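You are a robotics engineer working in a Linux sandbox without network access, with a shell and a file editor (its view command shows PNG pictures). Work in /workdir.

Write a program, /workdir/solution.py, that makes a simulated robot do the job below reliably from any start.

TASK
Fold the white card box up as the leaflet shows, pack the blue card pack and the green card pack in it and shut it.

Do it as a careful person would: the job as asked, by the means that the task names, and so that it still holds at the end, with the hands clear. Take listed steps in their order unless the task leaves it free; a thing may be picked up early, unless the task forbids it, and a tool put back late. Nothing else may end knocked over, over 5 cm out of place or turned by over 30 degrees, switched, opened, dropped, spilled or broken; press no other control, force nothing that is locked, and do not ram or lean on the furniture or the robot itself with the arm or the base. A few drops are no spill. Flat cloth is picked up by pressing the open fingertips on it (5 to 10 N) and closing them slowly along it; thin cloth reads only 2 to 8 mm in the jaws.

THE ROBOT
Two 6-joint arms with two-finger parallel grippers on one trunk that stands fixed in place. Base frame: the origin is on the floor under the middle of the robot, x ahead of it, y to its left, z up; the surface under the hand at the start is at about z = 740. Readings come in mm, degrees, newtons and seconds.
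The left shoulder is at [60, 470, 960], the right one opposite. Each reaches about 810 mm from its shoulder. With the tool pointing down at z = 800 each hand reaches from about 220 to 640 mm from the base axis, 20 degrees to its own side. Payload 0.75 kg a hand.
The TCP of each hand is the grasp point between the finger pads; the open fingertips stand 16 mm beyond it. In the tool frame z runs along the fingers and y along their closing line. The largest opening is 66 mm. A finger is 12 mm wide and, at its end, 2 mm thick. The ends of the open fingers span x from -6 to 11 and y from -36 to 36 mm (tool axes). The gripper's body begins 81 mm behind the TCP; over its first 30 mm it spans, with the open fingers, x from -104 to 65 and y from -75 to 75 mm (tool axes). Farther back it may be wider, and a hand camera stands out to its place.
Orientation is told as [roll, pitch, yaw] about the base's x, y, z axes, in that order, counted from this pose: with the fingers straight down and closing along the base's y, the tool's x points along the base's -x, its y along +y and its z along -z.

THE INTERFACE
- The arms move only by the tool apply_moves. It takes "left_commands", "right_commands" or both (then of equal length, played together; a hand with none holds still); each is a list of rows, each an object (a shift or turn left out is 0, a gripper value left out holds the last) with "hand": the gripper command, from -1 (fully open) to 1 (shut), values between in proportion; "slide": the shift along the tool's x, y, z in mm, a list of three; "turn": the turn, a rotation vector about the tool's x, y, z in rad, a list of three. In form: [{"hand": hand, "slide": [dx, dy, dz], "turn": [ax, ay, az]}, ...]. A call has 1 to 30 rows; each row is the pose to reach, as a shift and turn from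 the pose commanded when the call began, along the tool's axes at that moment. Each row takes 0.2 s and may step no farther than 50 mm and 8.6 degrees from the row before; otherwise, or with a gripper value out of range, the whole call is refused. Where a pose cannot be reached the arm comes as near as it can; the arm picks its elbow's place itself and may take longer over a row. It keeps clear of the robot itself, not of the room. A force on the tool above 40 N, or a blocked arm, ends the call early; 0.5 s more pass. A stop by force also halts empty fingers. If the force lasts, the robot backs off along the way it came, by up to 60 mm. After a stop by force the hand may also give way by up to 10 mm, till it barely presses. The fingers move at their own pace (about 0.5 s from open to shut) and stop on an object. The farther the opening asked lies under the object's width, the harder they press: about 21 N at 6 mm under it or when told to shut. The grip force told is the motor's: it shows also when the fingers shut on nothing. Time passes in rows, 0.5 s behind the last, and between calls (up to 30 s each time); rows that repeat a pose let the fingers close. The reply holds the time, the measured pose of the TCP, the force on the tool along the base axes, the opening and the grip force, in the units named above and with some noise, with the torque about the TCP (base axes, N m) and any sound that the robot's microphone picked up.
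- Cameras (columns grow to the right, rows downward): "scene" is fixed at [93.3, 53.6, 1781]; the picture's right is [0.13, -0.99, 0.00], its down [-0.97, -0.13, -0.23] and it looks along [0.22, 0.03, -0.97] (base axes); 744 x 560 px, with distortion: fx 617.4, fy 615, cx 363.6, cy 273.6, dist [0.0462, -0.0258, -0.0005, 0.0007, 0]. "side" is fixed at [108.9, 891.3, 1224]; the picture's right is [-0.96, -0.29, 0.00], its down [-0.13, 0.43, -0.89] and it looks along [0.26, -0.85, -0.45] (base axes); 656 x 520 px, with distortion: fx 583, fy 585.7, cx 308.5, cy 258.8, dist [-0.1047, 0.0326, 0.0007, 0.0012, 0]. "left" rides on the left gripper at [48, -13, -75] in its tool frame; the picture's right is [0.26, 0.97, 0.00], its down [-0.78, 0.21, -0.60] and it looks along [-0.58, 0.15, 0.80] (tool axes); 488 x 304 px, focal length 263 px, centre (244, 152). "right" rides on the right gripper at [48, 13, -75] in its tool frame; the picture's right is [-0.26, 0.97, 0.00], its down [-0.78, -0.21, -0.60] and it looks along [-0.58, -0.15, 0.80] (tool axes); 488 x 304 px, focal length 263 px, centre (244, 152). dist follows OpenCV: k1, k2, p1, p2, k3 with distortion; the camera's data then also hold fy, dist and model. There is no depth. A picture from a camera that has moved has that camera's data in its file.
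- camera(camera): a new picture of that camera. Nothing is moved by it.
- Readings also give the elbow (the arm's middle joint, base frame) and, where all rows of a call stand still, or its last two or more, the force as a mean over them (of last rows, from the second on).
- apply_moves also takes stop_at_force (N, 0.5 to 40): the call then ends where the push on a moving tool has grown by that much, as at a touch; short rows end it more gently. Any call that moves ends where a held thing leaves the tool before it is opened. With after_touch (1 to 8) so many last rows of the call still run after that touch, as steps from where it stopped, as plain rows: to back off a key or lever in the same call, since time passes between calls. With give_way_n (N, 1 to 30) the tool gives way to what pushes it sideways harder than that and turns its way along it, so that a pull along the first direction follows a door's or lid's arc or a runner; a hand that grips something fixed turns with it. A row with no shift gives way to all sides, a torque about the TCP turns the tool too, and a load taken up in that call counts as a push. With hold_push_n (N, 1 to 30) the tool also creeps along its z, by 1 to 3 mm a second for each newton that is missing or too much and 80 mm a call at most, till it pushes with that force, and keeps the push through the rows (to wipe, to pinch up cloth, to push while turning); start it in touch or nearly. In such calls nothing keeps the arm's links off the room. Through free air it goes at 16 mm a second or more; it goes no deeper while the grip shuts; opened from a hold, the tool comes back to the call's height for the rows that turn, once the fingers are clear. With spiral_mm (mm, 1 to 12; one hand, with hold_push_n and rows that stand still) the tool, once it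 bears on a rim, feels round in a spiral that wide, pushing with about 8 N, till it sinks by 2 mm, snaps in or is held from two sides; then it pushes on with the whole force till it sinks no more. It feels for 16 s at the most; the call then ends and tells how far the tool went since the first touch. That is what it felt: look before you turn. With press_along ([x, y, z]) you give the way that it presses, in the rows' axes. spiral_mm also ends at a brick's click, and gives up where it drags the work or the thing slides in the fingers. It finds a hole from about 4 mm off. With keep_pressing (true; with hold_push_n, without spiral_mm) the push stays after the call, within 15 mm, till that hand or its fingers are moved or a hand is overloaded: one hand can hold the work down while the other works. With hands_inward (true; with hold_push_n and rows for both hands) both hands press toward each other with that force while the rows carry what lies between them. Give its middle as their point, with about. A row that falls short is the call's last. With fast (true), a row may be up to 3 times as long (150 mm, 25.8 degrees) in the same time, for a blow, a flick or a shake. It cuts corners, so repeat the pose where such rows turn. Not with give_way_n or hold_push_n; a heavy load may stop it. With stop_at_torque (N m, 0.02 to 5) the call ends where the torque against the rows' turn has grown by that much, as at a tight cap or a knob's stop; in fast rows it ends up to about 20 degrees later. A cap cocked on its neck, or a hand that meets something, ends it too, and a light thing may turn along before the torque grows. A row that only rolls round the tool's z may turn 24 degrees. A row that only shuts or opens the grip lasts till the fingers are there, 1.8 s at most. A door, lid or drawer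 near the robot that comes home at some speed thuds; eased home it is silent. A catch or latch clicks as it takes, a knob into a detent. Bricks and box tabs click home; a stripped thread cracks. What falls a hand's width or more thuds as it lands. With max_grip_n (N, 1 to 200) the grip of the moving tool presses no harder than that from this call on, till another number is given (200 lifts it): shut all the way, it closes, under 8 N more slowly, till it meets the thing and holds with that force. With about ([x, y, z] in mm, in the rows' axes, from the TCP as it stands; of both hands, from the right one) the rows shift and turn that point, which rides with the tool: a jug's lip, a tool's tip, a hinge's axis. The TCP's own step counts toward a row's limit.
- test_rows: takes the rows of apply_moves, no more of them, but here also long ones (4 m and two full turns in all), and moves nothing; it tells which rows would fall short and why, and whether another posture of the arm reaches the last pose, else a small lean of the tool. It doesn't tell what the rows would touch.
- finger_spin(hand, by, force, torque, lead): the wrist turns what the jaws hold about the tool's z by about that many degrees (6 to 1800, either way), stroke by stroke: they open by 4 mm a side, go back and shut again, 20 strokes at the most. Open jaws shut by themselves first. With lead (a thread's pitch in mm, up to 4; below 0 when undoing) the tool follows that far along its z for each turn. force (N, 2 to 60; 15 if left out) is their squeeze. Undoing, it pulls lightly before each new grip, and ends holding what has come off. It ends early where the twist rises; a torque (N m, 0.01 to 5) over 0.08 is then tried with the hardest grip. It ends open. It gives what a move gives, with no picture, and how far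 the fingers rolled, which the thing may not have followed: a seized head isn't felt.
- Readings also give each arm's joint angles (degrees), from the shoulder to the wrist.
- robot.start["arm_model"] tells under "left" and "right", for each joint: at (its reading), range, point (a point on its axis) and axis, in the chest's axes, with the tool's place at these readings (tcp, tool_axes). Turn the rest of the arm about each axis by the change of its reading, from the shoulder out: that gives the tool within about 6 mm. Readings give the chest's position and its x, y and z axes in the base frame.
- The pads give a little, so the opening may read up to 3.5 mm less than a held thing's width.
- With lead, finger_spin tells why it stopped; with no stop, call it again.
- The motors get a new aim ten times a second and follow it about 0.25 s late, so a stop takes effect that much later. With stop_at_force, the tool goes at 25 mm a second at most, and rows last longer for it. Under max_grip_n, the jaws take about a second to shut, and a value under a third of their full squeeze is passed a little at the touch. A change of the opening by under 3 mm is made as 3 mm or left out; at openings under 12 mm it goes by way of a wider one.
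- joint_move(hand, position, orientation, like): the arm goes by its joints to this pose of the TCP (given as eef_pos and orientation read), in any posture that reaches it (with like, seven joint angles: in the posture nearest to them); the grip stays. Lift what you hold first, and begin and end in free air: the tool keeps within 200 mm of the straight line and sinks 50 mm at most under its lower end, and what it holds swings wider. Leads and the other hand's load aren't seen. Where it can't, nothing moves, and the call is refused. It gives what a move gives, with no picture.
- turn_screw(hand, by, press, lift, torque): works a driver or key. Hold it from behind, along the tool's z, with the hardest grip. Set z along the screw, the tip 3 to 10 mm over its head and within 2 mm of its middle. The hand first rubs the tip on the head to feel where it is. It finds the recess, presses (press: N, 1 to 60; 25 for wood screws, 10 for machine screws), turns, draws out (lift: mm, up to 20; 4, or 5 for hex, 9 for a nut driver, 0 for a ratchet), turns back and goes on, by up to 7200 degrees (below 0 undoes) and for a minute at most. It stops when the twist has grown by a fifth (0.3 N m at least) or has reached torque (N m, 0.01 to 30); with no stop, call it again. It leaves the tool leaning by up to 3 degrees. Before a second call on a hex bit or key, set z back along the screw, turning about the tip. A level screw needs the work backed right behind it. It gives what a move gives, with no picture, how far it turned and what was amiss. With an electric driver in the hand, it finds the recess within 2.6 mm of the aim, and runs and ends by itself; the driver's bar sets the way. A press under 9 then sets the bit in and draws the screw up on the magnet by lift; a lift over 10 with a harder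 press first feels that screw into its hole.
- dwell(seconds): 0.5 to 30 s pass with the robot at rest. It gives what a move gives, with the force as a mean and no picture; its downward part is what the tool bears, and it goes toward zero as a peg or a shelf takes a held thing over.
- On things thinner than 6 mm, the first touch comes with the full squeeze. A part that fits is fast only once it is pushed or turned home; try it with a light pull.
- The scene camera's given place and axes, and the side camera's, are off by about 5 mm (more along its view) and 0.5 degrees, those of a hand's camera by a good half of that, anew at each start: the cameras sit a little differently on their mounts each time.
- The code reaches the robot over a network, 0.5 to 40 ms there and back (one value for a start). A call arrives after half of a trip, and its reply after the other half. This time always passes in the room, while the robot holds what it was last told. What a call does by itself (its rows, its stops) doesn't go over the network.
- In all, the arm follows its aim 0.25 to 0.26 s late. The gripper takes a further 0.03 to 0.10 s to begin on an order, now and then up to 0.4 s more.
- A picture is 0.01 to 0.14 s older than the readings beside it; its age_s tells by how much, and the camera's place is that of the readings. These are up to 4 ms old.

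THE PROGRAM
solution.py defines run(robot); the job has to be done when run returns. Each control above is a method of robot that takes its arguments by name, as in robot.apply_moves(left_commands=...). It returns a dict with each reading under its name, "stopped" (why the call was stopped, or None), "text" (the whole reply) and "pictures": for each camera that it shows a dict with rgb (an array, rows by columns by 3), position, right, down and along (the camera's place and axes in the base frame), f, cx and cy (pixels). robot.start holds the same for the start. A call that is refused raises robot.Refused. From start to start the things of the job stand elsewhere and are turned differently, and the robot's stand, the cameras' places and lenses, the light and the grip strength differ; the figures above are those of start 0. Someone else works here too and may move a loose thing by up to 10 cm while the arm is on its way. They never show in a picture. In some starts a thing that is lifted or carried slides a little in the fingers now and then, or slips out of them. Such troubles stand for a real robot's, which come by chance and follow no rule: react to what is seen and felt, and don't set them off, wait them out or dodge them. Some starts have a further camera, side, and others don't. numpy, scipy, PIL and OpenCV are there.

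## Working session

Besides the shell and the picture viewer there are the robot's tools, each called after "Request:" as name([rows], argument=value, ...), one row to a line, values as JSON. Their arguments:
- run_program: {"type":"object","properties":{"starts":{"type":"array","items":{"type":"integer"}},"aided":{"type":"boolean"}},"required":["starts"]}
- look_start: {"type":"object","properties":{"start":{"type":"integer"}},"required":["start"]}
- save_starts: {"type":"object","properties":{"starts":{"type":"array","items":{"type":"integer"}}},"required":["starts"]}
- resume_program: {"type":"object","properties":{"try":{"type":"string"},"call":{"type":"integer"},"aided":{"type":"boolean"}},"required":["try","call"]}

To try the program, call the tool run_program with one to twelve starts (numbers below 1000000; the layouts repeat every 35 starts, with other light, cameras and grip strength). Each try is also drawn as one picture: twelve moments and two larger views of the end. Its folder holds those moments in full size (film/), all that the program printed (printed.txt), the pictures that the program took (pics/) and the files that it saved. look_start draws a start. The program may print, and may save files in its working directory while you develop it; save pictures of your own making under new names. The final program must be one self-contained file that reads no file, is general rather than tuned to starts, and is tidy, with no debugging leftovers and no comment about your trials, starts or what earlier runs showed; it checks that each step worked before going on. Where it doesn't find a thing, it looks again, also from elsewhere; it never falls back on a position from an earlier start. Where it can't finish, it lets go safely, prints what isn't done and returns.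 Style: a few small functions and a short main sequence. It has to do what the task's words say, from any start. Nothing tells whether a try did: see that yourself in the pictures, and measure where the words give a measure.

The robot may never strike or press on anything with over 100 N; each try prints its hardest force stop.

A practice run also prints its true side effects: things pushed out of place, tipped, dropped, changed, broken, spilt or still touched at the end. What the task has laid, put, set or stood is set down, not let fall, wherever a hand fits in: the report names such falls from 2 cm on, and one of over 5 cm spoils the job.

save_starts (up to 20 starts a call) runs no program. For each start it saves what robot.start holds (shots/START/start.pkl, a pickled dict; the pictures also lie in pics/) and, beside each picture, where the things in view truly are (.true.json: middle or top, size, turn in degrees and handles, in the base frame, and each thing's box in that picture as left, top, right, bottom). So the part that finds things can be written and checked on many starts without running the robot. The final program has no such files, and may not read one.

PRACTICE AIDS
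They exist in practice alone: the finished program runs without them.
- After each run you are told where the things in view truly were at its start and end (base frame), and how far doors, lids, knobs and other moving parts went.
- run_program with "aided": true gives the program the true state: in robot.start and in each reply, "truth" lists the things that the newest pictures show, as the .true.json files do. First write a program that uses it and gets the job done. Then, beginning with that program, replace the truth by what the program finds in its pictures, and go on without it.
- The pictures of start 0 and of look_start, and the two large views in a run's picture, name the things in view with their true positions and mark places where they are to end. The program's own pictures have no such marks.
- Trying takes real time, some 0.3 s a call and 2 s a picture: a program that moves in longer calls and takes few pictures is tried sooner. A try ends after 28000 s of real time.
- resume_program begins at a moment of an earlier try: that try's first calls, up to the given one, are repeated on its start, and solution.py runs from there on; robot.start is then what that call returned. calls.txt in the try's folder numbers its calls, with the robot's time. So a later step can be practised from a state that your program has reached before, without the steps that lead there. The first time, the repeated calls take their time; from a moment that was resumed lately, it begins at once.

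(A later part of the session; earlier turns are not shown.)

```bash
cd /workdir && sed -n 1001,1404p solution.py
```

```text
def raise_front(rig, box):
    """Push the front wall upright by its far end, and on until the crease along its top gives."""
    left, right = rig.arms

    def hand(front, rim):
        spot = rotation("x", -front) @ ((0, -58, 0) + rotation("x", -rim) @ (0, -42, -4))
        return box.frame @ tool(*spot + (55, -74.1, CARD / 2), 90, 58)

    if box.state["front"] < 10:
        bring_box(rig, box, HOME, slide)
    take_side(rig, box, left, -1)
    let_go(rig, left)
    get_under(rig, box, right, 55, -196)
    for way, push in (([(15, 0), (35, 0)], 1), ([(55, 5), (75, 10)], 3), ([(88, 15)], 5),
                      ([(90, 35)], 5), ([(90, 55)], 4)):
        rig.move({right: [hand(*stop) for stop in way]}, 40, rest=2,
                 pushes={right: (0, push, 0), left: (0, -push, -16)})
    rig.wait(6)
    rig.move({right: [hand(90, 0), hand(50, 0)]}, pushes={right: (0, 0, 0), left: (0, 0, 0)})
    let_go(rig, left)


def hold_sides_up(rig, box):
    """Lay the left fingers across the back ears and draw them together: the sides stand upright and the box is held."""
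    left = rig.left
    over, resting, drawn = [box.frame @ tool(0, 27, z, -90, 62) for z in (66, 50, 44)]
    travel(rig, {left: over}, widths={left: OPEN})
    rig.settle(left)
    rig.move({left: resting}, 20, pushes={left: (0, 0, -7)}, rest=2)
    rig.move({left: drawn}, 4, widths={left: 46}, rest=2)
    rig.move({left: shifted(drawn, z=4)}, widths={left: 52}, rest=2)
    rig.move({}, pushes={left: (0, 0, -14)}, rest=2)


def on_inner_wall(box, front, bend, radius, lean, opening):
    """The pose with the leading fingertip on the inner wall, for these angles of the front wall and the roll."""
    spot = rotation("x", -bend / 2) @ (0, -6.8, 0) + rotation("x", -bend) @ (0, -radius, 0)
    spot = rotation("x", -front) @ (spot - (0, 58, 0)) + (50, -74.1, CARD / 2)
    return box.frame @ pose(spot, rotation("x", lean)) @ tool(0, 0, 0, 0, finger=opening / 2)


def behind_front(box, front, radius, lean):
    """The pose with the trailing fingertip on the outside of the front wall."""
    spot = rotation("x", -front) @ (0, -radius, -3) + (50, -74.1, CARD / 2)
    return box.frame @ pose(spot, rotation("x", lean)) @ tool(0, 0, 0, 0, finger=-31)


def roll_front(rig, box):
    right = rig.right

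    def astride(opening):
        return box.frame @ pose((50, -75.5 + opening / 2, 11), rotation("x", -5)) @ tool(0, 0, 0, 0)

    if box.state["rim"] + box.state["inner"] < 70:
        up = [on_inner_wall(box, front, bend, 48, lean, 62) for front, bend, lean in (
            (30, 20, 35), (50, 30, 32), (70, 40, 26), (84, 55, 18), (85, 75, 14), (85, 90, 10))]
    else:  # rolled before and sprung open again, the inner wall lies over the ears
        up = [behind_front(box, *stop) for stop in ((32, 66, 45), (48, 48, 45), (65, 48, 36), (85, 48, 25))]
    over = [(86, 110, 47, 6, 62), (87, 130, 46, 2, 56), (88, 150, 45, -2, 42)]
    hold_sides_up(rig, box)
    travel(rig, {right: up[0]}, 140, {right: 62})
    rig.move({right: up}, 30, rest=2)
    rig.move({right: [on_inner_wall(box, *stop) for stop in over]}, 30, {right: [stop[-1] for stop in over]}, rest=2)
    for push in (4, 8, 12):
        if right.pose[2, 3] > TABLE_Z + 14:
            rig.move({right: astride(29)}, 15, widths={right: 29}, pushes={right: (0, 0, -push)}, rest=3)
    rig.wait(8)
    rig.move({right: astride(9.5)}, 6, widths={right: 0}, pushes={right: (0, 0, 0)}, rest=3)
    press_tabs(rig, box)


def press_tabs(rig, box):
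    """While the right hand keeps the double wall shut, press on its top until the tabs click into their slots."""
    left, right = rig.arms
    rig.move({}, pushes={right: (0, 0, -6)}, max_grip_n=10)
    rig.move({left: [left.goal, shifted(left.goal, z=55)]}, pushes={left: (0, 0, 0)})
    over, on = [box.frame @ tool(-56, -80, z, -74, 56, 45) for z in (82, 65)]
    travel(rig, {left: over}, 100, {left: 0})
    for force, grip in ((14, 8), (22, 4), (28, 4)):  # the grip's friction keeps the inner wall from sinking
        if rig.clicks < 2:
            rig.move({left: on}, 25, pushes={left: (0, 0, -force)}, rest=4)
            rig.move({right: right.goal}, rest=12, max_grip_n=grip)
    let_go(rig, right)
    if rig.clicks < 2:
        rig.wait(8)
    park(rig, left)
    hold_rim(rig, box, 27)
    rig.wait(8)


# ---------------------------------------------------------------- the lid

LID_PLACES = {1: (338, -190, 0), -1: (360, -190, -7)}  # where the box stands for work on the far and the near wing


def carry(rig, box, place):
    """Take the tray by a side wall and draw it over the table."""
    grip = take_side(rig, box, rig.right)
    rig.move({rig.right: [on_table(*stop) @ grip for stop in np.linspace(box.place, place, 4)]}, 70, rest=2)
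    rig.settle(rig.right, within=3)
    let_go(rig, rig.right)


def on_lid(box, arm, tilt, back, lid, radius, flap=None):
    """Fingertips on the outside of the lid, or else of its flap, for these angles of the creases."""
    spot = np.array([0, radius, -5])
    if flap is not None:
        spot = (0, 138, 0) + rotation("x", flap) @ (0, radius, -3)
    spot = rotation("x", back) @ ((0, 58, 0) + rotation("x", lid) @ spot)
    return box.frame @ tool(*(spot + (20, 74.1, CARD / 2)), facing(arm), tilt)


def raise_back(rig, box, edge):
    """Push the back wall upright, with the left fingers under the lid, which ends at edge."""
    left = rig.left
    for way in ((12, 30), (50, 70), (87,)):
        rig.move({left: [on_lid(box, left, 58, back, 10, edge - 150 - back / 12) for back in way]}, 70, rest=2)


def fold_back(rig, box):
    left, right = rig.arms
    bring_box(rig, box, HOME, carry)
    get_under(rig, box, left, 20, 319)
    raise_back(rig, box, 319)
    rig.move({left: [box.frame @ tool(20, y, z, -90, 55) for y, z in ((220, 170), (350, 110))]}, 200)
    let_go(rig, right)


def lay_lid_open(rig, box):
    """Lay the lid back on the table, where its wings can be folded."""
    left, right = rig.arms
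    take_side(rig, box, right)
    way = [box.frame @ tool(*rotation("x", back) @ (-30, 120, 6) + (0, 74, 0), -90, 15) for back in (60, 45, 25, 0)]
    travel(rig, {left: box.frame @ tool(-30, 170, 260, -90, 55)}, 260, {left: 24})
    rig.move({left: way}, 80)
    rig.move({}, pushes={left: (0, 0, -8)})
    rig.wait(12)
    let_go(rig, right)


def fold_wing(rig, box, side):
    left, right = rig.arms
    bring_box(rig, box, LID_PLACES[side], carry)
    crease = Crease(box, left, 82 * side, 230, 90 - 90 * side, 49, -90, 30)
    hold(rig, box, right, -35 * side, 200, 26, 30)
    pry_up(rig, crease, right)
    lift_off(rig, right)
    hold(rig, box, right, -35 * side, 158, 16, 30)
    fold_over(rig, crease, right, 147)
    lift_off(rig, right)


def fold_flap(rig, box):
    left, right = rig.arms
    bring_box(rig, box, LID_PLACES[-1], carry)
    get_under(rig, box, left, 20, 319)
    let_go(rig, right)
    hold(rig, box, right, 0, 205, 24, 40)
    for way in ((30, 45), (60, 85), (115,)):
        rig.move({left: [on_lid(box, left, 58, 0, 0, 35, flap) for flap in way]}, 30, pushes={left: (0, -5, 0)})
    rig.wait(8)
    rig.move({left: on_lid(box, left, 55, 0, 0, 45, 35)}, pushes={left: (0, 0, 0)})


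def astride_hinge(box, lid, tilt, opening):
    """The left hand with its upper finger on the lid and its lower one behind the back wall."""
    spot = rotation("x", 90 + lid) @ (0, 48, -CARD / 2) + (0, 74.1, 58 + CARD / 2)
    return box.frame @ tool(*spot, -90, tilt, 90, -opening / 2)


def block_front(rig, box):
    """Set the right fingers before the front wall, so that the box cannot slide away from the left hand."""
    before, against = [box.frame @ tool(0, y, 28, 90, 56) for y in (-100, -79)]
    travel(rig, {rig.right: before}, widths={rig.right: OPEN})
    rig.move({rig.right: against}, 40)


def swing_flat_lid(rig, box):
    """Raise the back by the lid, then crease the lid over the tray."""
    left, right = rig.arms
    if box.state["flap"] < 45:
        fold_flap(rig, box)
        observe(rig, box, {"flap": 68})
    bring_box(rig, box, HOME, carry)
    get_under(rig, box, left, 20, 319, 62)
    let_go(rig, right)
    block_front(rig, box)
    raise_back(rig, box, 271)
    rig.move({left: astride_hinge(box, -3, 58, 20)}, 40, widths={left: 20})
    rig.move({left: [astride_hinge(box, *stop, 59) for stop in ((5, 56), (25, 50), (45, 45))]}, 25, widths={left: 59},
             pushes={left: (0, -3, -2), right: (0, 3, 0)}, rest=2)


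def swing_creased_lid(rig, box):
    """Raise the back by itself: a push on a creased lid would jam its wings on the ears."""
    left, right = rig.arms
    way = [box.frame @ tool(*rotation("x", back) @ (0, 44, -3) + (0, 74.1, 0), -90, 50, 90)
           for back in (35, 55, 75, 90)]
    block_front(rig, box)
    travel(rig, {left: shifted(way[0], y=150)}, widths={left: 0})
    rig.move({left: way[0]}, 60)
    rig.move({left: way + [shifted(way[-1], z=20)]}, 25, pushes={left: (0, -2, 0), right: (0, 2, 0)}, rest=2)
    rig.move({left: astride_hinge(box, 50, 44, 59)}, 20, widths={left: 59}, rest=2)


def tuck_flap(rig, box):
    left, right = rig.arms
    rig.move({left: astride_hinge(box, 62, 41, 59)}, 25, pushes={left: (0, -3, -2)}, rest=2)
    rig.wait(6)
    round_flap = [box.frame @ tool(10, -120, z, 90, 52) for z in (45, 135)]
    rig.move({right: round_flap + [on_lid(box, right, 50, 90, 60, 32, 20)]}, 80, widths={right: 40},
             pushes={right: (0, 0, 0), left: (0, 0, -2)})
    for lid, flap, radius, push, weight in ((61, 70, 34, 0, 2), (61, 90, 33, 2, 2), (61, 112, 31, 4, 2),
                                            (70, 107, 22, 4, 5), (78, 102, 18, 4, 5)):
        rig.move({right: on_lid(box, right, 52, 90, lid, radius, flap), left: astride_hinge(box, lid, 41, 59)}, 20,
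                 pushes={right: (0, push, 0), left: (0, -push, -weight)}, rest=2)
        if right.miss[2] > 8:
            raise Failed("the flap has come down on the front wall")
    rig.move({right: [shifted(right.goal, y=-20, z=4), shifted(right.goal, y=-20, z=45)]}, 50,
             pushes={right: (0, 0, 0), left: (0, 0, -5)})


def shut_lid(rig, box):
    left, right = rig.arms
    angle = box.state["back"] + box.state["lid"]
    if angle < 140:
        (swing_flat_lid if angle < 45 else swing_creased_lid)(rig, box)
        tuck_flap(rig, box)
    rig.move({right: [on_lid(box, right, 45, 90, lid, 120) for lid in (64, 80, 89)]}, 30, rest=2)
    rig.move({}, pushes={right: (0, 0, -2), left: (0, 0, 0)}, rest=4)
    rig.move({left: left.goal @ pose((0, 6, -40))})
    rig.wait(10)


# ---------------------------------------------------------------- the packs

SLOTS = {"blue": (31, 8), "green": (-31, 8)}  # where the packs go, in the box's frame
BUSY = [(150, 520, -275, 335), (345, 420, -355, 460), (-100, 235, -900, 900)]  # the box, low hands, the robot


def locate_pack(rig, colour, *close_views):
    """The pack's place, and the arm that is nearer to it."""
    place = search(rig, f"the {colour} pack", lambda views: find_pack([*views, *close_views], colour))
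    return place, rig.left if place[1] > 0 else rig.right


def lies_well(arm, x, y, margin):
    """Whether a pack here is out of the way of the folding and within easy reach."""
    return arm.stretch(tool(x, y, TABLE_Z, 0)) + margin < 600 and not any(
        x0 - margin < x < x1 + margin and y0 - margin < y < y1 + margin for x0, x1, y0, y1 in BUSY)


def free_spot(rig, arm, place):
    """The bare piece of table nearest to the pack where it would lie well, if there is one."""
    view, xs, ys = overview(rig)[0], np.arange(200, 640, 5.0), np.arange(-640, 700, 5.0)
    distance = np.hypot(xs[:, None] - place[0], ys - place[1])
    bare = np.float32((view.from_above(view.card_or_table(), xs, ys, TABLE_Z) < 0) | (distance < 65))
    spots = [(distance[i, j], xs[i], ys[j]) for i, j in np.argwhere(cv2.blur(bare, (21, 21), borderType=0) > 0.97)
             if distance[i, j] < 350 and lies_well(arm, xs[i], ys[j], 65)]
    return min(spots)[1:] if spots else None


def slide_pack_aside(rig, box, colour):
    """If the pack lies badly, draw it over the table with the fingertips to where it lies well."""
    for _ in range(3):
        place, arm = locate_pack(rig, colour)
        if box.height_under(place) or lies_well(arm, *place[:2], 50) or not (spot := free_spot(rig, arm, place)):
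            return
        start = shifted(aim(arm, on_table(0, 0, 0), max(place[0], 228), place[1], 0), z=PACK[2] - 4.5)
        drag(rig, {arm: [start, shifted(start, *(spot - place[:2]))]}, 8, 0.25, 20)
        observe(rig, box)


def at_pack(box, arm, place, height):
    """The fingertips astride a pack at this place, so high over what it lies on."""
    least = facing(arm) / 3 - 90
    return tool(*place[:2], TABLE_Z + box.height_under(place) + height, least + (place[2] - least) % 180)


def look_closely(rig, box, colour):
    """Bring a hand's camera over the pack. Gives the pack's place and that arm."""
    place, arm = locate_pack(rig, colour)
    for _ in range(3):
        travel(rig, {arm: at_pack(box, arm, place, 75) @ pose((20, 0, 0))}, 120, {arm: OPEN})
        rig.move({arm: arm.goal}, rest=2)
        expected, place = place, find_pack([rig.look(arm.name)], colour, box.height_under(place) + PACK[2])
        if place is None or (distance := np.linalg.norm((place - expected)[:2])) > 120:
            break
        if distance < 20:
            return place, arm
    raise Failed(f"the {colour} pack is no longer where it was")


def take_pack(rig, box, colour):
    """Grip the pack by its long sides. Gives the arm that holds it."""
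    place, arm = look_closely(rig, box, colour)
    rig.move({arm: [at_pack(box, arm, place, height) for height in (70, 28)]})
    rig.settle(arm, within=1.5)
    rig.move({arm: at_pack(box, arm, place, 4)}, 40, rest=2)
    if arm.miss[2] > 7:
        raise Failed("a finger has come down on something")
    rig.move({}, widths={arm: 0}, rest=4, max_grip_n=12)
    check_grip(arm)
    return arm


def check_grip(arm):
    if not PACK[1] - 4 < arm.width < PACK[1] + 2:
        raise Failed("the pack is not in the fingers")


def stow_pack(rig, box, colour):
    bring_box(rig, box, HOME, carry)
    slide_pack_aside(rig, box, colour)
    arm = take_pack(rig, box, colour)
    slot = box.frame @ tool(*SLOTS[colour], CARD + 4, facing(arm))
    travel(rig, {arm: shifted(slot, z=70)}, 120 if arm.goal[1, 3] > slot[1, 3] else 85)
    check_grip(arm)
    rig.move({arm: shifted(slot, z=14)}, 60)
    rig.move({arm: slot}, 25, pushes={arm: (0, 0, -3)}, rest=2)
    check_grip(arm)
    rig.move({}, widths={arm: 61}, pushes={arm: (0, 0, 0)}, rest=2, max_grip_n=200)
    lift_off(rig, arm, height=120)
    close = rig.look(arm.name)  # glare and the walls may hide the pack from the fixed cameras
    observe(rig, box)
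    x, y = box.local(locate_pack(rig, colour, close)[0])
    if abs(x) > 68 or abs(y) > 55:
        raise Failed(f"the {colour} pack does not lie in the box")


# ---------------------------------------------------------------- the job

def both(panel, least, likely):
    return {f"{side} {panel}": (least, likely) for side in SIDES.values()}


ANY = -180
# What is done, how, and for the panels concerned the least and the likely angle that it leaves.
STEPS = [
    ("raise the far side", partial(raise_side, side=1), {"far side": (60, 82)}),
    ("raise the near side", partial(raise_side, side=-1), {"near side": (60, 82)}),
    ("fold the back ears in", partial(fold_ears, end=1), both("side", 50, 71) | both("back ear", 70, 88)),
    ("fold the front ears in", partial(fold_ears, end=-1), both("side", 50, 72) | both("front ear", 70, 88)),
    ("raise the front", raise_front, {"front": (30, 51), "rim": (ANY, 23)} | both("side", 50, 82)),
    ("roll the front in and lock it", roll_front,  # only locked tabs keep the front upright
     {name: (60, TRAY[name]) for name in TRAY} | {"front": (72, 90), "rim": (ANY, 93), "inner": (ANY, 87)}),
    ("square the back ears", square_ears, both("back ear", 75, 92)),
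    ("raise the back", fold_back, {"back": (18, 32)}),
    ("lay the lid open", lay_lid_open, {"back": (ANY, 3)}),
    ("fold the far wing in", partial(fold_wing, side=1), {"far wing": (55, 90)}),
    ("fold the near wing in", partial(fold_wing, side=-1), {"near wing": (55, 90)}),
    ("fold the flap in", fold_flap, {"flap": (45, 68), "back": (ANY, 8)}),
    ("pack the blue pack", partial(stow_pack, colour="blue"), {}),
    ("pack the green pack", partial(stow_pack, colour="green"), {}),
    ("shut the lid", shut_lid, {"back": (68, 90), "lid": (60, 92), "flap": (ANY, 87)}),
]


def release(rig):
    """Set down a pack that is still in a hand, then open both hands and stop pressing."""
    for arm in rig.arms:
        if arm.opening == 0 and arm.width > 40:
            with suppress(Failed):
                rig.move({arm: lowered(arm.goal, 5)}, 25, stop_at_force=15)
    rig.move({}, widths={arm: max(arm.width + 6, 30) if arm.width < 60 else OPEN for arm in rig.arms},
             pushes={arm: (0, 0, 0) for arm in rig.arms}, rest=3, max_grip_n=200)
    lift_off(rig, *rig.arms, height=120)


def do_step(rig, box, action, angles):
    """Do one step and look whether it has worked; try again if it has not."""
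    for _ in range(4):
        try:
            if not box.state["flap"]:
                for colour in SLOTS:
                    slide_pack_aside(rig, box, colour)
            action(rig, box)
            trouble = None
        except Failed as reason:
            trouble = reason
            release(rig)
        observe(rig, box, {name: likely for name, (_, likely) in angles.items()})
        wrong = [name for name, (least, _) in angles.items() if box.state[name] < least]
        if not wrong and not (trouble and not angles):
            if "inner" in angles:
                box.state |= TRAY
                observe(rig, box)
            return
    raise Failed(trouble or "not folded far enough: " + ", ".join(wrong))


def run(robot):
    rig, left_to_do = Rig(robot), list(STEPS)
    try:
        box = find_box(rig)
        while left_to_do:
            do_step(rig, box, *left_to_do[0][1:])
            left_to_do.pop(0)
        print("The box is folded, packed and shut.")
    except (Failed, robot.Refused) as reason:
        print(f"Stopped ({reason}). Not done: " + "; ".join(step[0] for step in left_to_do))
        with suppress(Failed, robot.Refused):
            release(rig)
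            park(rig)
```

Request:
run_program(starts=[422,423,424,425,426,427,428,429,430,431,432,433])

```text
start 422: the program ran to its end; ended at 1025 s after 394 calls; force stops 0; side effects: none; picture: runs/082_start422/film.png
truly, at the start (base frame, mm): white card box middle [323.0, 218.0, 741.0], turned 28.0 degrees; blue card pack middle [406.0, -138.0, 748.0], turned 37.0 degrees; white card box inside top [322.0, 220.0, 743.0], turned 28.0 degrees; green card pack middle [423.0, 516.0, 748.0], turned 63.0 degrees; white card box left front ear middle [268.0, 75.0, 741.0], turned to -0.0 degrees (shut 90.0, open 0.0); white card box wall top middle [387.0, 99.0, 741.0], turned to -0.0 degrees (shut 90.0, open 0.0); white card box front wall middle [372.0, 127.0, 741.0], turned to -0.0 degrees (shut 90.0, open 0.0); white card box inner wall middle [402.0, 70.0, 741.0], turned to -0.0 degrees (shut 90.0, open 0.0); white card box left side middle [221.0, 164.0, 741.0], turned to -0.0 degrees (shut 90.0, open 0.0); white card box right lid wing middle [318.0, 448.0, 741.0], turned to 0.0 degrees (shut 90.0, open 0.0); white card box right front ear middle [472.0, 184.0, 741.0], turned to -0.0 degrees (shut 90.0, open 0.0); white card box left back ear middle [174.0, 252.0, 741.0], turned to 0.0 degrees (shut 90.0, open 0.0); white card box lid middle [228.0, 396.0, 741.0], turned to -0.0 degrees (shut 90.0, open 0.0); white card box lid flap middle [184.0, 478.0, 741.0], turned to 0.0 degrees (shut 90.0, open 0.0); white card box right back ear middle [378.0, 361.0, 741.0], turned to 0.0 degrees (shut 90.0, open 0.0); white card box back wall middle [274.0, 309.0, 741.0], turned to -0.0 degrees (shut 90.0, open 0.0)
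truly, at the end (base frame, mm): white card box middle [356.0, -13.0, 741.0], turned 1.0 degrees; blue card pack middle [396.0, -7.0, 751.0], turned 91.0 degrees; white card box inside top [356.0, -11.0, 743.0], turned 1.0 degrees; green card pack middle [325.0, -6.0, 751.0], turned 92.0 degrees; corner carton middle [660.0, -355.0, 762.0], turned -94.0 degrees; wax tin middle [660.0, -250.0, 767.0], turned -79.0 degrees; leaflet middle [641.0, 235.0, 873.0], turned -88.0 degrees; white card box wall top middle [358.0, -84.0, 799.0], turned to 94.3 degrees (shut 90.0, open 0.0); chalk tub middle [740.0, 630.0, 777.0], turned -96.0 degrees; white card box front wall middle [358.0, -87.0, 771.0], turned to 89.5 degrees (shut 90.0, open 0.0); paste tub middle [760.0, -350.0, 777.0], turned -82.0 degrees; white card box inner wall middle [358.0, -80.0, 770.0], turned to 85.0 degrees (shut 90.0, open 0.0); white card box lid flap middle [358.0, -76.0, 775.0], turned to 87.9 degrees (shut 90.0, open 0.0); white card box left front ear middle [301.0, -85.0, 771.0], turned to 89.6 degrees (shut 90.0, open 0.0)
truly, parts that move: white card box left front ear turns from 90 (shut) to 0 (open) degrees: -0 at the start, -8.5 to 172 on the way, 89.6 at the end; white card box wall top turns from 90 (shut) to 0 (open) degrees: -0 at the start, -0.1 to 96.8 on the way, 94.3 at the end; white card box front wall turns from 90 (shut) to 0 (open) degrees: -0 at the start, -0.4 to 90.6 on the way, 89.5 at the end; white card box inner wall turns from 90 (shut) to 0 (open) degrees: -0 at the start, -0.1 to 109.8 on the way, 85 at the end; white card box left side turns from 90 (shut) to 0 (open) degrees: -0 at the start, -0 to 138.9 on the way, 89.7 at the end; white card box right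 lid wing turns from 90 (shut) to 0 (open) degrees: 0 at the start, 0 to 151 on the way, 89.9 at the end; white card box right front ear turns from 90 (shut) to 0 (open) degrees: -0 at the start, -7.2 to 170.1 on the way, 89.6 at the end; white card box left back ear turns from 90 (shut) to 0 (open) degrees: 0 at the start, -8.5 to 172 on the way, 94.1 at the end
The box is folded, packed and shut.

start 423: the program ran to its end; ended at 1025 s after 396 calls; force stops 0; side effects: none; picture: runs/082_start423/film.png
truly, at the start (base frame, mm): white card box middle [330.0, 62.0, 741.0], turned -21.0 degrees; blue card pack middle [366.0, -269.0, 748.0], turned -15.0 degrees; white card box inside top [331.0, 64.0, 743.0], turned -21.0 degrees; green card pack middle [300.0, 396.0, 748.0], turned -115.0 degrees; white card box right front ear middle [401.0, -73.0, 741.0], turned to -0.0 degrees (shut 90.0, open 0.0); white card box front wall middle [293.0, -34.0, 741.0], turned to -0.0 degrees (shut 90.0, open 0.0); white card box wall top middle [281.0, -64.0, 741.0], turned to -0.0 degrees (shut 90.0, open 0.0); white card box inner wall middle [269.0, -94.0, 741.0], turned to -0.0 degrees (shut 90.0, open 0.0); white card box lid middle [403.0, 250.0, 741.0], turned to -0.0 degrees (shut 90.0, open 0.0); white card box back wall middle [368.0, 159.0, 741.0], turned to -0.0 degrees (shut 90.0, open 0.0); white card box right side middle [438.0, 20.0, 741.0], turned to -0.0 degrees (shut 90.0, open 0.0); white card box left lid wing middle [308.0, 291.0, 741.0], turned to 0.0 degrees (shut 90.0, open 0.0); white card box left back ear middle [259.0, 198.0, 741.0], turned to 0.0 degrees (shut 90.0, open 0.0); white card box lid flap middle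 [437.0, 337.0, 741.0], turned to 0.0 degrees (shut 90.0, open 0.0); white card box right lid wing middle [501.0, 215.0, 741.0], turned to 0.0 degrees (shut 90.0, open 0.0); white card box left front ear middle [186.0, 11.0, 741.0], turned to -0.0 degrees (shut 90.0, open 0.0)
truly, at the end (base frame, mm): white card box middle [363.0, -18.0, 741.0], turned 1.0 degrees; blue card pack middle [400.0, -12.0, 751.0], turned 90.0 degrees; white card box inside top [363.0, -16.0, 743.0], turned 1.0 degrees; green card pack middle [331.0, -11.0, 751.0], turned -89.0 degrees; corner carton middle [710.0, -455.0, 762.0], turned -94.0 degrees; wax tin middle [710.0, -350.0, 767.0], turned -79.0 degrees; white card box wall top middle [364.0, -89.0, 799.0], turned to 94.3 degrees (shut 90.0, open 0.0); white card box front wall middle [364.0, -92.0, 771.0], turned to 89.5 degrees (shut 90.0, open 0.0); white card box inner wall middle [364.0, -85.0, 770.0], turned to 85.0 degrees (shut 90.0, open 0.0); chalk tub middle [790.0, 530.0, 777.0], turned -96.0 degrees; staple carton middle [710.0, -240.0, 762.0], turned -103.0 degrees
truly, parts that move: white card box right front ear turns from 90 (shut) to 0 (open) degrees: -0 at the start, -6.2 to 170.8 on the way, 89.6 at the end; white card box front wall turns from 90 (shut) to 0 (open) degrees: -0 at the start, -0 to 90.7 on the way, 89.5 at the end; white card box wall top turns from 90 (shut) to 0 (open) degrees: -0 at the start, -0.1 to 96.4 on the way, 94.3 at the end; white card box inner wall turns from 90 (shut) to 0 (open) degrees: -0 at the start, -0.1 to 109.7 on the way, 85 at the end; white card box lid turns from 90 (shut) to 0 (open) degrees: -0 at the start, -2.2 to 92 on the way, 92 at the end; white card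 box back wall turns from 90 (shut) to 0 (open) degrees: -0 at the start, -0.2 to 90.5 on the way, 89.2 at the end; white card box right side turns from 90 (shut) to 0 (open) degrees: -0 at the start, -0 to 137.8 on the way, 89.7 at the end; white card box left lid wing turns from 90 (shut) to 0 (open) degrees: 0 at the start, 0 to 149.8 on the way, 89.1 at the end
The box is folded, packed and shut.

start 424: the program ran to its end; ended at 1033 s after 395 calls; force stops 0; side effects: none; picture: runs/082_start424/film.png
truly, at the start (base frame, mm): white card box middle [298.0, 87.0, 741.0], turned 30.0 degrees; blue card pack middle [405.0, -247.0, 748.0], turned -69.0 degrees; white card box inside top [298.0, 88.0, 743.0], turned 30.0 degrees; green card pack middle [494.0, 532.0, 748.0], turned -120.0 degrees; white card box wall top middle [366.0, -31.0, 741.0], turned to -0.0 degrees (shut 90.0, open 0.0); white card box inner wall middle [382.0, -58.0, 741.0], turned to -0.0 degrees (shut 90.0, open 0.0); white card box front wall middle [350.0, -2.0, 741.0], turned to -0.0 degrees (shut 90.0, open 0.0); white card box left front ear middle [248.0, -57.0, 741.0], turned to -0.0 degrees (shut 90.0, open 0.0); white card box right front ear middle [448.0, 58.0, 741.0], turned to -0.0 degrees (shut 90.0, open 0.0); white card box left side middle [198.0, 29.0, 741.0], turned to 0.0 degrees (shut 90.0, open 0.0); white card box right lid wing middle [286.0, 316.0, 741.0], turned to 0.0 degrees (shut 90.0, open 0.0); white card box right side middle [399.0, 145.0, 741.0], turned to -0.0 degrees (shut 90.0, open 0.0); white card box right back ear middle [348.0, 231.0, 741.0], turned to 0.0 degrees (shut 90.0, open 0.0); leaflet middle [659.0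, 261.0, 873.0], turned -88.0 degrees; white card box back wall middle [247.0, 176.0, 741.0], turned to -0.0 degrees (shut 90.0, open 0.0); white card box left back ear middle [148.0, 116.0, 741.0], turned to 0.0 degrees (shut 90.0, open 0.0)
truly, at the end (base frame, mm): white card box middle [352.0, -12.0, 741.0], turned 1.0 degrees; blue card pack middle [392.0, -7.0, 751.0], turned -90.0 degrees; white card box inside top [352.0, -11.0, 743.0], turned 1.0 degrees; green card pack middle [321.0, -6.0, 751.0], turned -89.0 degrees; corner carton middle [660.0, -405.0, 762.0], turned -94.0 degrees; wax tin middle [660.0, -300.0, 767.0], turned -79.0 degrees; leaflet middle [659.0, 261.0, 873.0], turned -88.0 degrees; chalk tub middle [740.0, 580.0, 777.0], turned -96.0 degrees; white card box wall top middle [354.0, -83.0, 799.0], turned to 94.0 degrees (shut 90.0, open 0.0); paste tub middle [760.0, -400.0, 777.0], turned -82.0 degrees; white card box front wall middle [354.0, -87.0, 771.0], turned to 89.5 degrees (shut 90.0, open 0.0); white card box inner wall middle [354.0, -80.0, 770.0], turned to 85.3 degrees (shut 90.0, open 0.0); white card box left front ear middle [297.0, -85.0, 771.0], turned to 89.6 degrees (shut 90.0, open 0.0); white card box lid flap middle [354.0, -75.0, 773.0], turned to 86.9 degrees (shut 90.0, open 0.0); staple carton middle [660.0, -190.0, 762.0], turned -103.0 degrees
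truly, parts that move: white card box wall top turns from 90 (shut) to 0 (open) degrees: -0 at the start, -0.1 to 96.6 on the way, 94 at the end; white card box inner wall turns from 90 (shut) to 0 (open) degrees: -0 at the start, -0 to 108.9 on the way, 85.3 at the end; white card box front wall turns from 90 (shut) to 0 (open) degrees: -0 at the start, -0 to 90.7 on the way, 89.5 at the end; white card box left front ear turns from 90 (shut) to 0 (open) degrees: -0 at the start, -9.8 to 172 on the way, 89.6 at the end; white card box right front ear turns from 90 (shut) to 0 (open) degrees: -0 at the start, -5.8 to 170.8 on the way, 89.6 at the end; white card box left side turns from 90 (shut) to 0 (open) degrees: 0 at the start, 0 to 139.5 on the way, 89.7 at the end; white card box right lid wing turns from 90 (shut) to 0 (open) degrees: 0 at the start, 0 to 151.4 on the way, 90.1 at the end; white card box right side turns from 90 (shut) to 0 (open) degrees: -0 at the start, -0 to 137.6 on the way, 89.7 at the end
The box is folded, packed and shut.

start 425: the program ran to its end; ended at 1033 s after 397 calls; force stops 0; side effects: none; picture: runs/082_start425/film.png
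truly, at the start (base frame, mm): white card box middle [358.0, 17.0, 741.0], turned -22.0 degrees; blue card pack middle [316.0, -328.0, 748.0], turned -8.0 degrees; white card box inside top [358.0, 19.0, 743.0], turned -22.0 degrees; green card pack middle [297.0, 454.0, 748.0], turned 164.0 degrees; white card box front wall middle [319.0, -79.0, 741.0], turned to -0.0 degrees (shut 90.0, open 0.0); white card box wall top middle [306.0, -109.0, 741.0], turned to -0.0 degrees (shut 90.0, open 0.0); white card box inner wall middle [294.0, -138.0, 741.0], turned to -0.0 degrees (shut 90.0, open 0.0); white card box right front ear middle [427.0, -119.0, 741.0], turned to -0.0 degrees (shut 90.0, open 0.0); white card box left lid wing middle [339.0, 246.0, 741.0], turned to 0.0 degrees (shut 90.0, open 0.0); white card box lid middle [434.0, 203.0, 741.0], turned to -0.0 degrees (shut 90.0, open 0.0); white card box right side middle [465.0, -27.0, 741.0], turned to -0.0 degrees (shut 90.0, open 0.0); white card box left front ear middle [213.0, -32.0, 741.0], turned to -0.0 degrees (shut 90.0, open 0.0); white card box lid flap middle [469.0, 290.0, 741.0], turned to 0.0 degrees (shut 90.0, open 0.0); white card box back wall middle [397.0, 113.0, 741.0], turned to -0.0 degrees (shut 90.0, open 0.0); white card box left back ear middle [289.0, 153.0, 741.0], turned to 0.0 degrees (shut 90.0, open 0.0); white card box left side middle [251.0, 61.0, 741.0], turned to -0.0 degrees (shut 90.0, open 0.0)
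truly, at the end (base frame, mm): white card box middle [363.0, -15.0, 741.0], turned 0.0 degrees; blue card pack middle [402.0, -15.0, 751.0], turned 90.0 degrees; white card box inside top [363.0, -14.0, 743.0], turned 0.0 degrees; green card pack middle [330.0, -11.0, 751.0], turned 89.0 degrees; corner carton middle [660.0, -455.0, 762.0], turned -94.0 degrees; wax tin middle [660.0, -350.0, 767.0], turned -79.0 degrees; chalk tub middle [740.0, 530.0, 777.0], turned -96.0 degrees; staple carton middle [660.0, -240.0, 762.0], turned -103.0 degrees; paste tub middle [760.0, -450.0, 777.0], turned -82.0 degrees; white card box wall top middle [363.0, -86.0, 799.0], turned to 94.7 degrees (shut 90.0, open 0.0); white card box front wall middle [363.0, -90.0, 771.0], turned to 89.5 degrees (shut 90.0, open 0.0); white card box inner wall middle [363.0, -83.0, 770.0], turned to 84.6 degrees (shut 90.0, open 0.0); white card box lid flap middle [363.0, -78.0, 777.0], turned to 88.3 degrees (shut 90.0, open 0.0); eyelet carton middle [760.0, -340.0, 762.0], turned -88.0 degrees
truly, parts that move: white card box front wall turns from 90 (shut) to 0 (open) degrees: -0 at the start, -0 to 90.7 on the way, 89.5 at the end; white card box wall top turns from 90 (shut) to 0 (open) degrees: -0 at the start, -0.1 to 96.2 on the way, 94.7 at the end; white card box inner wall turns from 90 (shut) to 0 (open) degrees: -0 at the start, -0.1 to 110.8 on the way, 84.6 at the end; white card box right front ear turns from 90 (shut) to 0 (open) degrees: -0 at the start, -8.1 to 170.1 on the way, 89.6 at the end; white card box left lid wing turns from 90 (shut) to 0 (open) degrees: 0 at the start, 0 to 149.7 on the way, 89 at the end; white card box lid turns from 90 (shut) to 0 (open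) degrees: -0 at the start, -2.1 to 91 on the way, 91 at the end; white card box right side turns from 90 (shut) to 0 (open) degrees: -0 at the start, -0 to 138.7 on the way, 89.8 at the end; white card box left front ear turns from 90 (shut) to 0 (open) degrees: -0 at the start, -11.2 to 172 on the way, 89.6 at the end
The box is folded, packed and shut.

start 426: the program ran to its end; ended at 1034 s after 400 calls; force stops 0; side effects: none; picture: runs/082_start426/film.png
truly, at the start (base frame, mm): white card box middle [336.0, 133.0, 741.0], turned -12.0 degrees; blue card pack middle [360.0, -253.0, 748.0], turned 1.0 degrees; white card box inside top [336.0, 134.0, 743.0], turned -12.0 degrees; green card pack middle [512.0, 471.0, 748.0], turned -119.0 degrees; white card box lid middle [377.0, 330.0, 741.0], turned to -0.0 degrees (shut 90.0, open 0.0); white card box lid flap middle [396.0, 421.0, 741.0], turned to 0.0 degrees (shut 90.0, open 0.0); white card box right lid wing middle [479.0, 312.0, 741.0], turned to 0.0 degrees (shut 90.0, open 0.0); white card box back wall middle [357.0, 234.0, 741.0], turned to -0.0 degrees (shut 90.0, open 0.0); white card box left lid wing middle [276.0, 354.0, 741.0], turned to 0.0 degrees (shut 90.0, open 0.0); white card box right back ear middle [469.0, 207.0, 741.0], turned to 0.0 degrees (shut 90.0, open 0.0); white card box left back ear middle [243.0, 254.0, 741.0], turned to 0.0 degrees (shut 90.0, open 0.0); white card box inner wall middle [301.0, -31.0, 741.0], turned to -0.0 degrees (shut 90.0, open 0.0); white card box wall top middle [308.0, 0.0, 741.0], turned to -0.0 degrees (shut 90.0, open 0.0); white card box front wall middle [315.0, 31.0, 741.0], turned to -0.0 degrees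 (shut 90.0, open 0.0); white card box right side middle [449.0, 109.0, 741.0], turned to -0.0 degrees (shut 90.0, open 0.0); white card box left front ear middle [202.0, 58.0, 741.0], turned to -0.0 degrees (shut 90.0, open 0.0)
truly, at the end (base frame, mm): white card box middle [353.0, -12.0, 741.0], turned 1.0 degrees; blue card pack middle [390.0, -7.0, 751.0], turned 90.0 degrees; white card box inside top [353.0, -10.0, 743.0], turned 1.0 degrees; green card pack middle [319.0, -3.0, 751.0], turned -90.0 degrees; corner carton middle [660.0, -455.0, 762.0], turned -94.0 degrees; wax tin middle [660.0, -350.0, 767.0], turned -79.0 degrees; chalk tub middle [740.0, 530.0, 777.0], turned -96.0 degrees; staple carton middle [660.0, -240.0, 762.0], turned -103.0 degrees; white card box wall top middle [354.0, -83.0, 799.0], turned to 94.0 degrees (shut 90.0, open 0.0); paste tub middle [760.0, -450.0, 777.0], turned -82.0 degrees; white card box front wall middle [354.0, -86.0, 771.0], turned to 89.5 degrees (shut 90.0, open 0.0); white card box inner wall middle [354.0, -79.0, 770.0], turned to 85.3 degrees (shut 90.0, open 0.0); white card box lid flap middle [354.0, -75.0, 774.0], turned to 87.3 degrees (shut 90.0, open 0.0); eyelet carton middle [760.0, -340.0, 762.0], turned -88.0 degrees
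truly, parts that move: white card box lid turns from 90 (shut) to 0 (open) degrees: -0 at the start, -2.2 to 91.9 on the way, 91.9 at the end; white card box lid flap turns from 90 (shut) to 0 (open) degrees: 0 at the start, 0 to 116.6 on the way, 87.3 at the end; white card box right lid wing turns from 90 (shut) to 0 (open) degrees: 0 at the start, 0 to 149.3 on the way, 89.1 at the end; white card box back wall turns from 90 (shut) to 0 (open) degrees: -0 at the start, -0 to 90.5 on the way, 88.4 at the end; white card box left lid wing turns from 90 (shut) to 0 (open) degrees: 0 at the start, 0 to 150.6 on the way, 89.6 at the end; white card box right back ear turns from 90 (shut) to 0 (open) degrees: 0 at the start, -6.4 to 172 on the way, 91.7 at the end; white card box left back ear turns from 90 (shut) to 0 (open) degrees: 0 at the start, -9.1 to 172 on the way, 93.8 at the end; white card box inner wall turns from 90 (shut) to 0 (open) degrees: -0 at the start, -0.1 to 109 on the way, 85.3 at the end
The box is folded, packed and shut.

start 427: the program ran to its end; ended at 1083 s after 423 calls; force stops 0; side effects: none; picture: runs/082_start427/film.png
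truly, at the start (base frame, mm): white card box middle [408.0, 55.0, 741.0], turned 17.0 degrees; blue card pack middle [289.0, -299.0, 748.0], turned -179.0 degrees; white card box inside top [408.0, 57.0, 743.0], turned 17.0 degrees; green card pack middle [373.0, 500.0, 748.0], turned -140.0 degrees; white card box left front ear middle [328.0, -75.0, 741.0], turned to -0.0 degrees (shut 90.0, open 0.0); white card box lid middle [349.0, 247.0, 741.0], turned to -0.0 degrees (shut 90.0, open 0.0); white card box back wall middle [378.0, 154.0, 741.0], turned to -0.0 degrees (shut 90.0, open 0.0); white card box right lid wing middle [447.0, 281.0, 741.0], turned to 0.0 degrees (shut 90.0, open 0.0); white card box wall top middle [449.0, -74.0, 741.0], turned to -0.0 degrees (shut 90.0, open 0.0); white card box front wall middle [439.0, -43.0, 741.0], turned to -0.0 degrees (shut 90.0, open 0.0); white card box inner wall middle [458.0, -105.0, 741.0], turned to -0.0 degrees (shut 90.0, open 0.0); white card box left lid wing middle [249.0, 220.0, 741.0], turned to 0.0 degrees (shut 90.0, open 0.0); white card box right back ear middle [489.0, 185.0, 741.0], turned to 0.0 degrees (shut 90.0, open 0.0); white card box left side middle [298.0, 21.0, 741.0], turned to -0.0 degrees (shut 90.0, open 0.0); white card box left back ear middle [269.0, 117.0, 741.0], turned to 0.0 degrees (shut 90.0, open 0.0); white card box lid flap middle [321.0, 337.0, 741.0], turned to 0.0 degrees (shut 90.0, open 0.0)
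truly, at the end (base frame, mm): white card box middle [354.0, -19.0, 741.0], turned 0.0 degrees; blue card pack middle [390.0, -14.0, 751.0], turned -90.0 degrees; white card box inside top [354.0, -18.0, 743.0], turned 0.0 degrees; green card pack middle [321.0, -14.0, 751.0], turned 90.0 degrees; corner carton middle [710.0, -405.0, 762.0], turned -94.0 degrees; white card box wall top middle [354.0, -90.0, 799.0], turned to 93.9 degrees (shut 90.0, open 0.0); wax tin middle [710.0, -300.0, 767.0], turned -79.0 degrees; white card box front wall middle [354.0, -94.0, 771.0], turned to 89.5 degrees (shut 90.0, open 0.0); white card box inner wall middle [354.0, -86.0, 770.0], turned to 85.3 degrees (shut 90.0, open 0.0); white card box lid flap middle [354.0, -82.0, 774.0], turned to 87.5 degrees (shut 90.0, open 0.0); chalk tub middle [790.0, 580.0, 777.0], turned -96.0 degrees
truly, parts that move: white card box left front ear turns from 90 (shut) to 0 (open) degrees: -0 at the start, -8 to 172 on the way, 89.6 at the end; white card box lid turns from 90 (shut) to 0 (open) degrees: -0 at the start, -2.2 to 91.3 on the way, 91.3 at the end; white card box back wall turns from 90 (shut) to 0 (open) degrees: -0 at the start, -1 to 90.5 on the way, 89 at the end; white card box right lid wing turns from 90 (shut) to 0 (open) degrees: 0 at the start, 0 to 152.6 on the way, 90.9 at the end; white card box wall top turns from 90 (shut) to 0 (open) degrees: -0 at the start, -0.1 to 94.6 on the way, 93.9 at the end; white card box front wall turns from 90 (shut) to 0 (open) degrees: -0 at the start, -0 to 90.7 on the way, 89.5 at the end; white card box inner wall turns from 90 (shut) to 0 (open) degrees: -0 at the start, -0.1 to 110.7 on the way, 85.3 at the end; white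 card box left lid wing turns from 90 (shut) to 0 (open) degrees: 0 at the start, 0 to 149.5 on the way, 89.1 at the end
The box is folded, packed and shut.

start 428: the program ran to its end; ended at 1037 s after 400 calls; force stops 0; side effects: none; picture: runs/082_start428/film.png
truly, at the start (base frame, mm): white card box middle [358.0, 118.0, 741.0], turned 33.0 degrees; blue card pack middle [438.0, -292.0, 748.0], turned 20.0 degrees; white card box inside top [357.0, 119.0, 743.0], turned 33.0 degrees; green card pack middle [542.0, 470.0, 748.0], turned 50.0 degrees; white card box left front ear middle [314.0, -29.0, 741.0], turned to -0.0 degrees (shut 90.0, open 0.0); white card box wall top middle [431.0, 4.0, 741.0], turned to -0.0 degrees (shut 90.0, open 0.0); white card box front wall middle [413.0, 31.0, 741.0], turned to -0.0 degrees (shut 90.0, open 0.0); white card box inner wall middle [448.0, -23.0, 741.0], turned to -0.0 degrees (shut 90.0, open 0.0); white card box left side middle [260.0, 56.0, 741.0], turned to -0.0 degrees (shut 90.0, open 0.0); white card box back wall middle [302.0, 205.0, 741.0], turned to -0.0 degrees (shut 90.0, open 0.0); white card box right back ear middle [401.0, 265.0, 741.0], turned to 0.0 degrees (shut 90.0, open 0.0); white card box right lid wing middle [335.0, 346.0, 741.0], turned to 0.0 degrees (shut 90.0, open 0.0); white card box lid middle [249.0, 287.0, 741.0], turned to -0.0 degrees (shut 90.0, open 0.0); white card box right side middle [455.0, 180.0, 741.0], turned to -0.0 degrees (shut 90.0, open 0.0); white card box right front ear middle [509.0, 96.0, 741.0], turned to -0.0 degrees (shut 90.0, open 0.0); white card box left back ear middle [206.0, 140.0, 741.0], turned to 0.0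 degrees (shut 90.0, open 0.0)
truly, at the end (base frame, mm): white card box middle [361.0, -19.0, 741.0], turned 0.0 degrees; blue card pack middle [399.0, -12.0, 751.0], turned 91.0 degrees; white card box inside top [361.0, -17.0, 743.0], turned 0.0 degrees; green card pack middle [330.0, -15.0, 751.0], turned -90.0 degrees; corner carton middle [660.0, -405.0, 762.0], turned -94.0 degrees; wax tin middle [660.0, -300.0, 767.0], turned -79.0 degrees; chalk tub middle [740.0, 580.0, 777.0], turned -96.0 degrees; white card box wall top middle [361.0, -90.0, 799.0], turned to 94.1 degrees (shut 90.0, open 0.0); white card box front wall middle [361.0, -93.0, 771.0], turned to 89.5 degrees (shut 90.0, open 0.0); white card box inner wall middle [361.0, -86.0, 770.0], turned to 85.2 degrees (shut 90.0, open 0.0); paste tub middle [760.0, -400.0, 777.0], turned -82.0 degrees; white card box lid flap middle [361.0, -81.0, 774.0], turned to 87.4 degrees (shut 90.0, open 0.0); white card box left front ear middle [303.0, -90.0, 771.0], turned to 89.6 degrees (shut 90.0, open 0.0); staple carton middle [660.0, -190.0, 762.0], turned -103.0 degrees
truly, parts that move: white card box left front ear turns from 90 (shut) to 0 (open) degrees: -0 at the start, -5.3 to 172 on the way, 89.6 at the end; white card box wall top turns from 90 (shut) to 0 (open) degrees: -0 at the start, -0.1 to 96.4 on the way, 94.1 at the end; white card box front wall turns from 90 (shut) to 0 (open) degrees: -0 at the start, -0 to 90.7 on the way, 89.5 at the end; white card box inner wall turns from 90 (shut) to 0 (open) degrees: -0 at the start, -0 to 109.7 on the way, 85.2 at the end; white card box left side turns from 90 (shut) to 0 (open) degrees: -0 at the start, -0 to 137.3 on the way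, 89.7 at the end; white card box back wall turns from 90 (shut) to 0 (open) degrees: -0 at the start, -1.4 to 90.5 on the way, 88.7 at the end; white card box right back ear turns from 90 (shut) to 0 (open) degrees: 0 at the start, -5.9 to 172 on the way, 92.9 at the end; white card box right lid wing turns from 90 (shut) to 0 (open) degrees: 0 at the start, 0 to 148.9 on the way, 88.6 at the end
The box is folded, packed and shut.

start 429: the program ran to its end; ended at 1027 s after 401 calls; force stops 0; side effects: none; picture: runs/082_start429/film.png
truly, at the start (base frame, mm): white card box middle [407.0, 64.0, 741.0], turned 24.0 degrees; blue card pack middle [333.0, -348.0, 748.0], turned 171.0 degrees; white card box inside top [407.0, 66.0, 743.0], turned 24.0 degrees; green card pack middle [505.0, 493.0, 748.0], turned 100.0 degrees; white card box back wall middle [366.0, 159.0, 741.0], turned to -0.0 degrees (shut 90.0, open 0.0); white card box lid middle [326.0, 248.0, 741.0], turned to -0.0 degrees (shut 90.0, open 0.0); white card box right back ear middle [472.0, 203.0, 741.0], turned to 0.0 degrees (shut 90.0, open 0.0); white card box right lid wing middle [420.0, 294.0, 741.0], turned to 0.0 degrees (shut 90.0, open 0.0); white card box left back ear middle [261.0, 109.0, 741.0], turned to 0.0 degrees (shut 90.0, open 0.0); white card box left lid wing middle [229.0, 210.0, 741.0], turned to 0.0 degrees (shut 90.0, open 0.0); white card box left front ear middle [342.0, -74.0, 741.0], turned to -0.0 degrees (shut 90.0, open 0.0); white card box left side middle [302.0, 18.0, 741.0], turned to -0.0 degrees (shut 90.0, open 0.0); white card box right side middle [513.0, 111.0, 741.0], turned to -0.0 degrees (shut 90.0, open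 0.0); white card box lid flap middle [288.0, 334.0, 741.0], turned to 0.0 degrees (shut 90.0, open 0.0); white card box front wall middle [449.0, -30.0, 741.0], turned to -0.0 degrees (shut 90.0, open 0.0); white card box wall top middle [462.0, -60.0, 741.0], turned to -0.0 degrees (shut 90.0, open 0.0)
truly, at the end (base frame, mm): white card box middle [352.0, -12.0, 741.0], turned 1.0 degrees; blue card pack middle [387.0, -6.0, 751.0], turned -89.0 degrees; white card box inside top [352.0, -10.0, 743.0], turned 1.0 degrees; green card pack middle [319.0, -7.0, 751.0], turned 92.0 degrees; white card box wall top middle [353.0, -83.0, 799.0], turned to 94.0 degrees (shut 90.0, open 0.0); white card box front wall middle [353.0, -86.0, 771.0], turned to 89.5 degrees (shut 90.0, open 0.0); corner carton middle [760.0, -455.0, 762.0], turned -94.0 degrees; white card box inner wall middle [353.0, -79.0, 770.0], turned to 85.3 degrees (shut 90.0, open 0.0); white card box lid flap middle [353.0, -75.0, 775.0], turned to 87.8 degrees (shut 90.0, open 0.0); wax tin middle [760.0, -350.0, 767.0], turned -79.0 degrees
truly, parts that move: white card box back wall turns from 90 (shut) to 0 (open) degrees: -0 at the start, -1.4 to 90.5 on the way, 88.5 at the end; white card box lid turns from 90 (shut) to 0 (open) degrees: -0 at the start, -0.5 to 91.3 on the way, 91.3 at the end; white card box right back ear turns from 90 (shut) to 0 (open) degrees: 0 at the start, -7.4 to 172 on the way, 92.9 at the end; white card box right lid wing turns from 90 (shut) to 0 (open) degrees: 0 at the start, 0 to 149.5 on the way, 88.9 at the end; white card box left back ear turns from 90 (shut) to 0 (open) degrees: 0 at the start, -7.4 to 172 on the way, 93.9 at the end; white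 card box left lid wing turns from 90 (shut) to 0 (open) degrees: 0 at the start, 0 to 148.9 on the way, 88.5 at the end; white card box left front ear turns from 90 (shut) to 0 (open) degrees: -0 at the start, -7.4 to 172 on the way, 89.6 at the end; white card box left side turns from 90 (shut) to 0 (open) degrees: -0 at the start, -0 to 138.3 on the way, 89.7 at the end
The box is folded, packed and shut.

start 430: the program ran to its end; ended at 1027 s after 398 calls; force stops 0; side effects: none; picture: runs/082_start430/film.png
truly, at the start (base frame, mm): white card box middle [325.0, 65.0, 741.0], turned -7.0 degrees; blue card pack middle [506.0, -212.0, 748.0], turned 19.0 degrees; white card box inside top [325.0, 67.0, 743.0], turned -7.0 degrees; green card pack middle [441.0, 472.0, 748.0], turned 21.0 degrees; white card box lid middle [350.0, 265.0, 741.0], turned to -0.0 degrees (shut 90.0, open 0.0); white card box back wall middle [338.0, 168.0, 741.0], turned to -0.0 degrees (shut 90.0, open 0.0); white card box right lid wing middle [454.0, 256.0, 741.0], turned to 0.0 degrees (shut 90.0, open 0.0); white card box wall top middle [308.0, -69.0, 741.0], turned to -0.0 degrees (shut 90.0, open 0.0); white card box front wall middle [312.0, -37.0, 741.0], turned to -0.0 degrees (shut 90.0, open 0.0); white card box inner wall middle [305.0, -101.0, 741.0], turned to -0.0 degrees (shut 90.0, open 0.0); white card box right back ear middle [452.0, 151.0, 741.0], turned to 0.0 degrees (shut 90.0, open 0.0); white card box right front ear middle [427.0, -48.0, 741.0], turned to -0.0 degrees (shut 90.0, open 0.0); white card box lid flap middle [362.0, 358.0, 741.0], turned to 0.0 degrees (shut 90.0, open 0.0); white card box left lid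 wing middle [248.0, 281.0, 741.0], turned to 0.0 degrees (shut 90.0, open 0.0); white card box left back ear middle [223.0, 179.0, 741.0], turned to 0.0 degrees (shut 90.0, open 0.0); white card box left front ear middle [198.0, -20.0, 741.0], turned to -0.0 degrees (shut 90.0, open 0.0)
truly, at the end (base frame, mm): white card box middle [354.0, -15.0, 741.0], turned 1.0 degrees; blue card pack middle [389.0, -8.0, 751.0], turned 91.0 degrees; white card box inside top [354.0, -14.0, 743.0], turned 1.0 degrees; green card pack middle [322.0, -7.0, 751.0], turned -88.0 degrees; corner carton middle [710.0, -405.0, 762.0], turned -94.0 degrees; white card box wall top middle [355.0, -86.0, 799.0], turned to 94.2 degrees (shut 90.0, open 0.0); wax tin middle [710.0, -300.0, 767.0], turned -79.0 degrees; white card box front wall middle [355.0, -90.0, 771.0], turned to 89.5 degrees (shut 90.0, open 0.0); white card box inner wall middle [355.0, -83.0, 770.0], turned to 85.1 degrees (shut 90.0, open 0.0); white card box lid flap middle [355.0, -78.0, 774.0], turned to 87.3 degrees (shut 90.0, open 0.0)
truly, parts that move: white card box lid turns from 90 (shut) to 0 (open) degrees: -0 at the start, -2.2 to 92.3 on the way, 92.3 at the end; white card box back wall turns from 90 (shut) to 0 (open) degrees: -0 at the start, -1.3 to 90.5 on the way, 87.9 at the end; white card box right lid wing turns from 90 (shut) to 0 (open) degrees: 0 at the start, 0 to 151.7 on the way, 90.3 at the end; white card box wall top turns from 90 (shut) to 0 (open) degrees: -0 at the start, -0.1 to 94.8 on the way, 94.2 at the end; white card box front wall turns from 90 (shut) to 0 (open) degrees: -0 at the start, -0 to 90.7 on the way, 89.5 at the end; white card box inner wall turns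 from 90 (shut) to 0 (open) degrees: -0 at the start, -0 to 110.8 on the way, 85.1 at the end; white card box right back ear turns from 90 (shut) to 0 (open) degrees: 0 at the start, -7.3 to 172 on the way, 90.5 at the end; white card box right front ear turns from 90 (shut) to 0 (open) degrees: -0 at the start, -7.4 to 171.6 on the way, 89.6 at the end
The box is folded, packed and shut.

start 431: the program ran to its end; ended at 1076 s after 421 calls; force stops 0; side effects: none; picture: runs/082_start431/film.png
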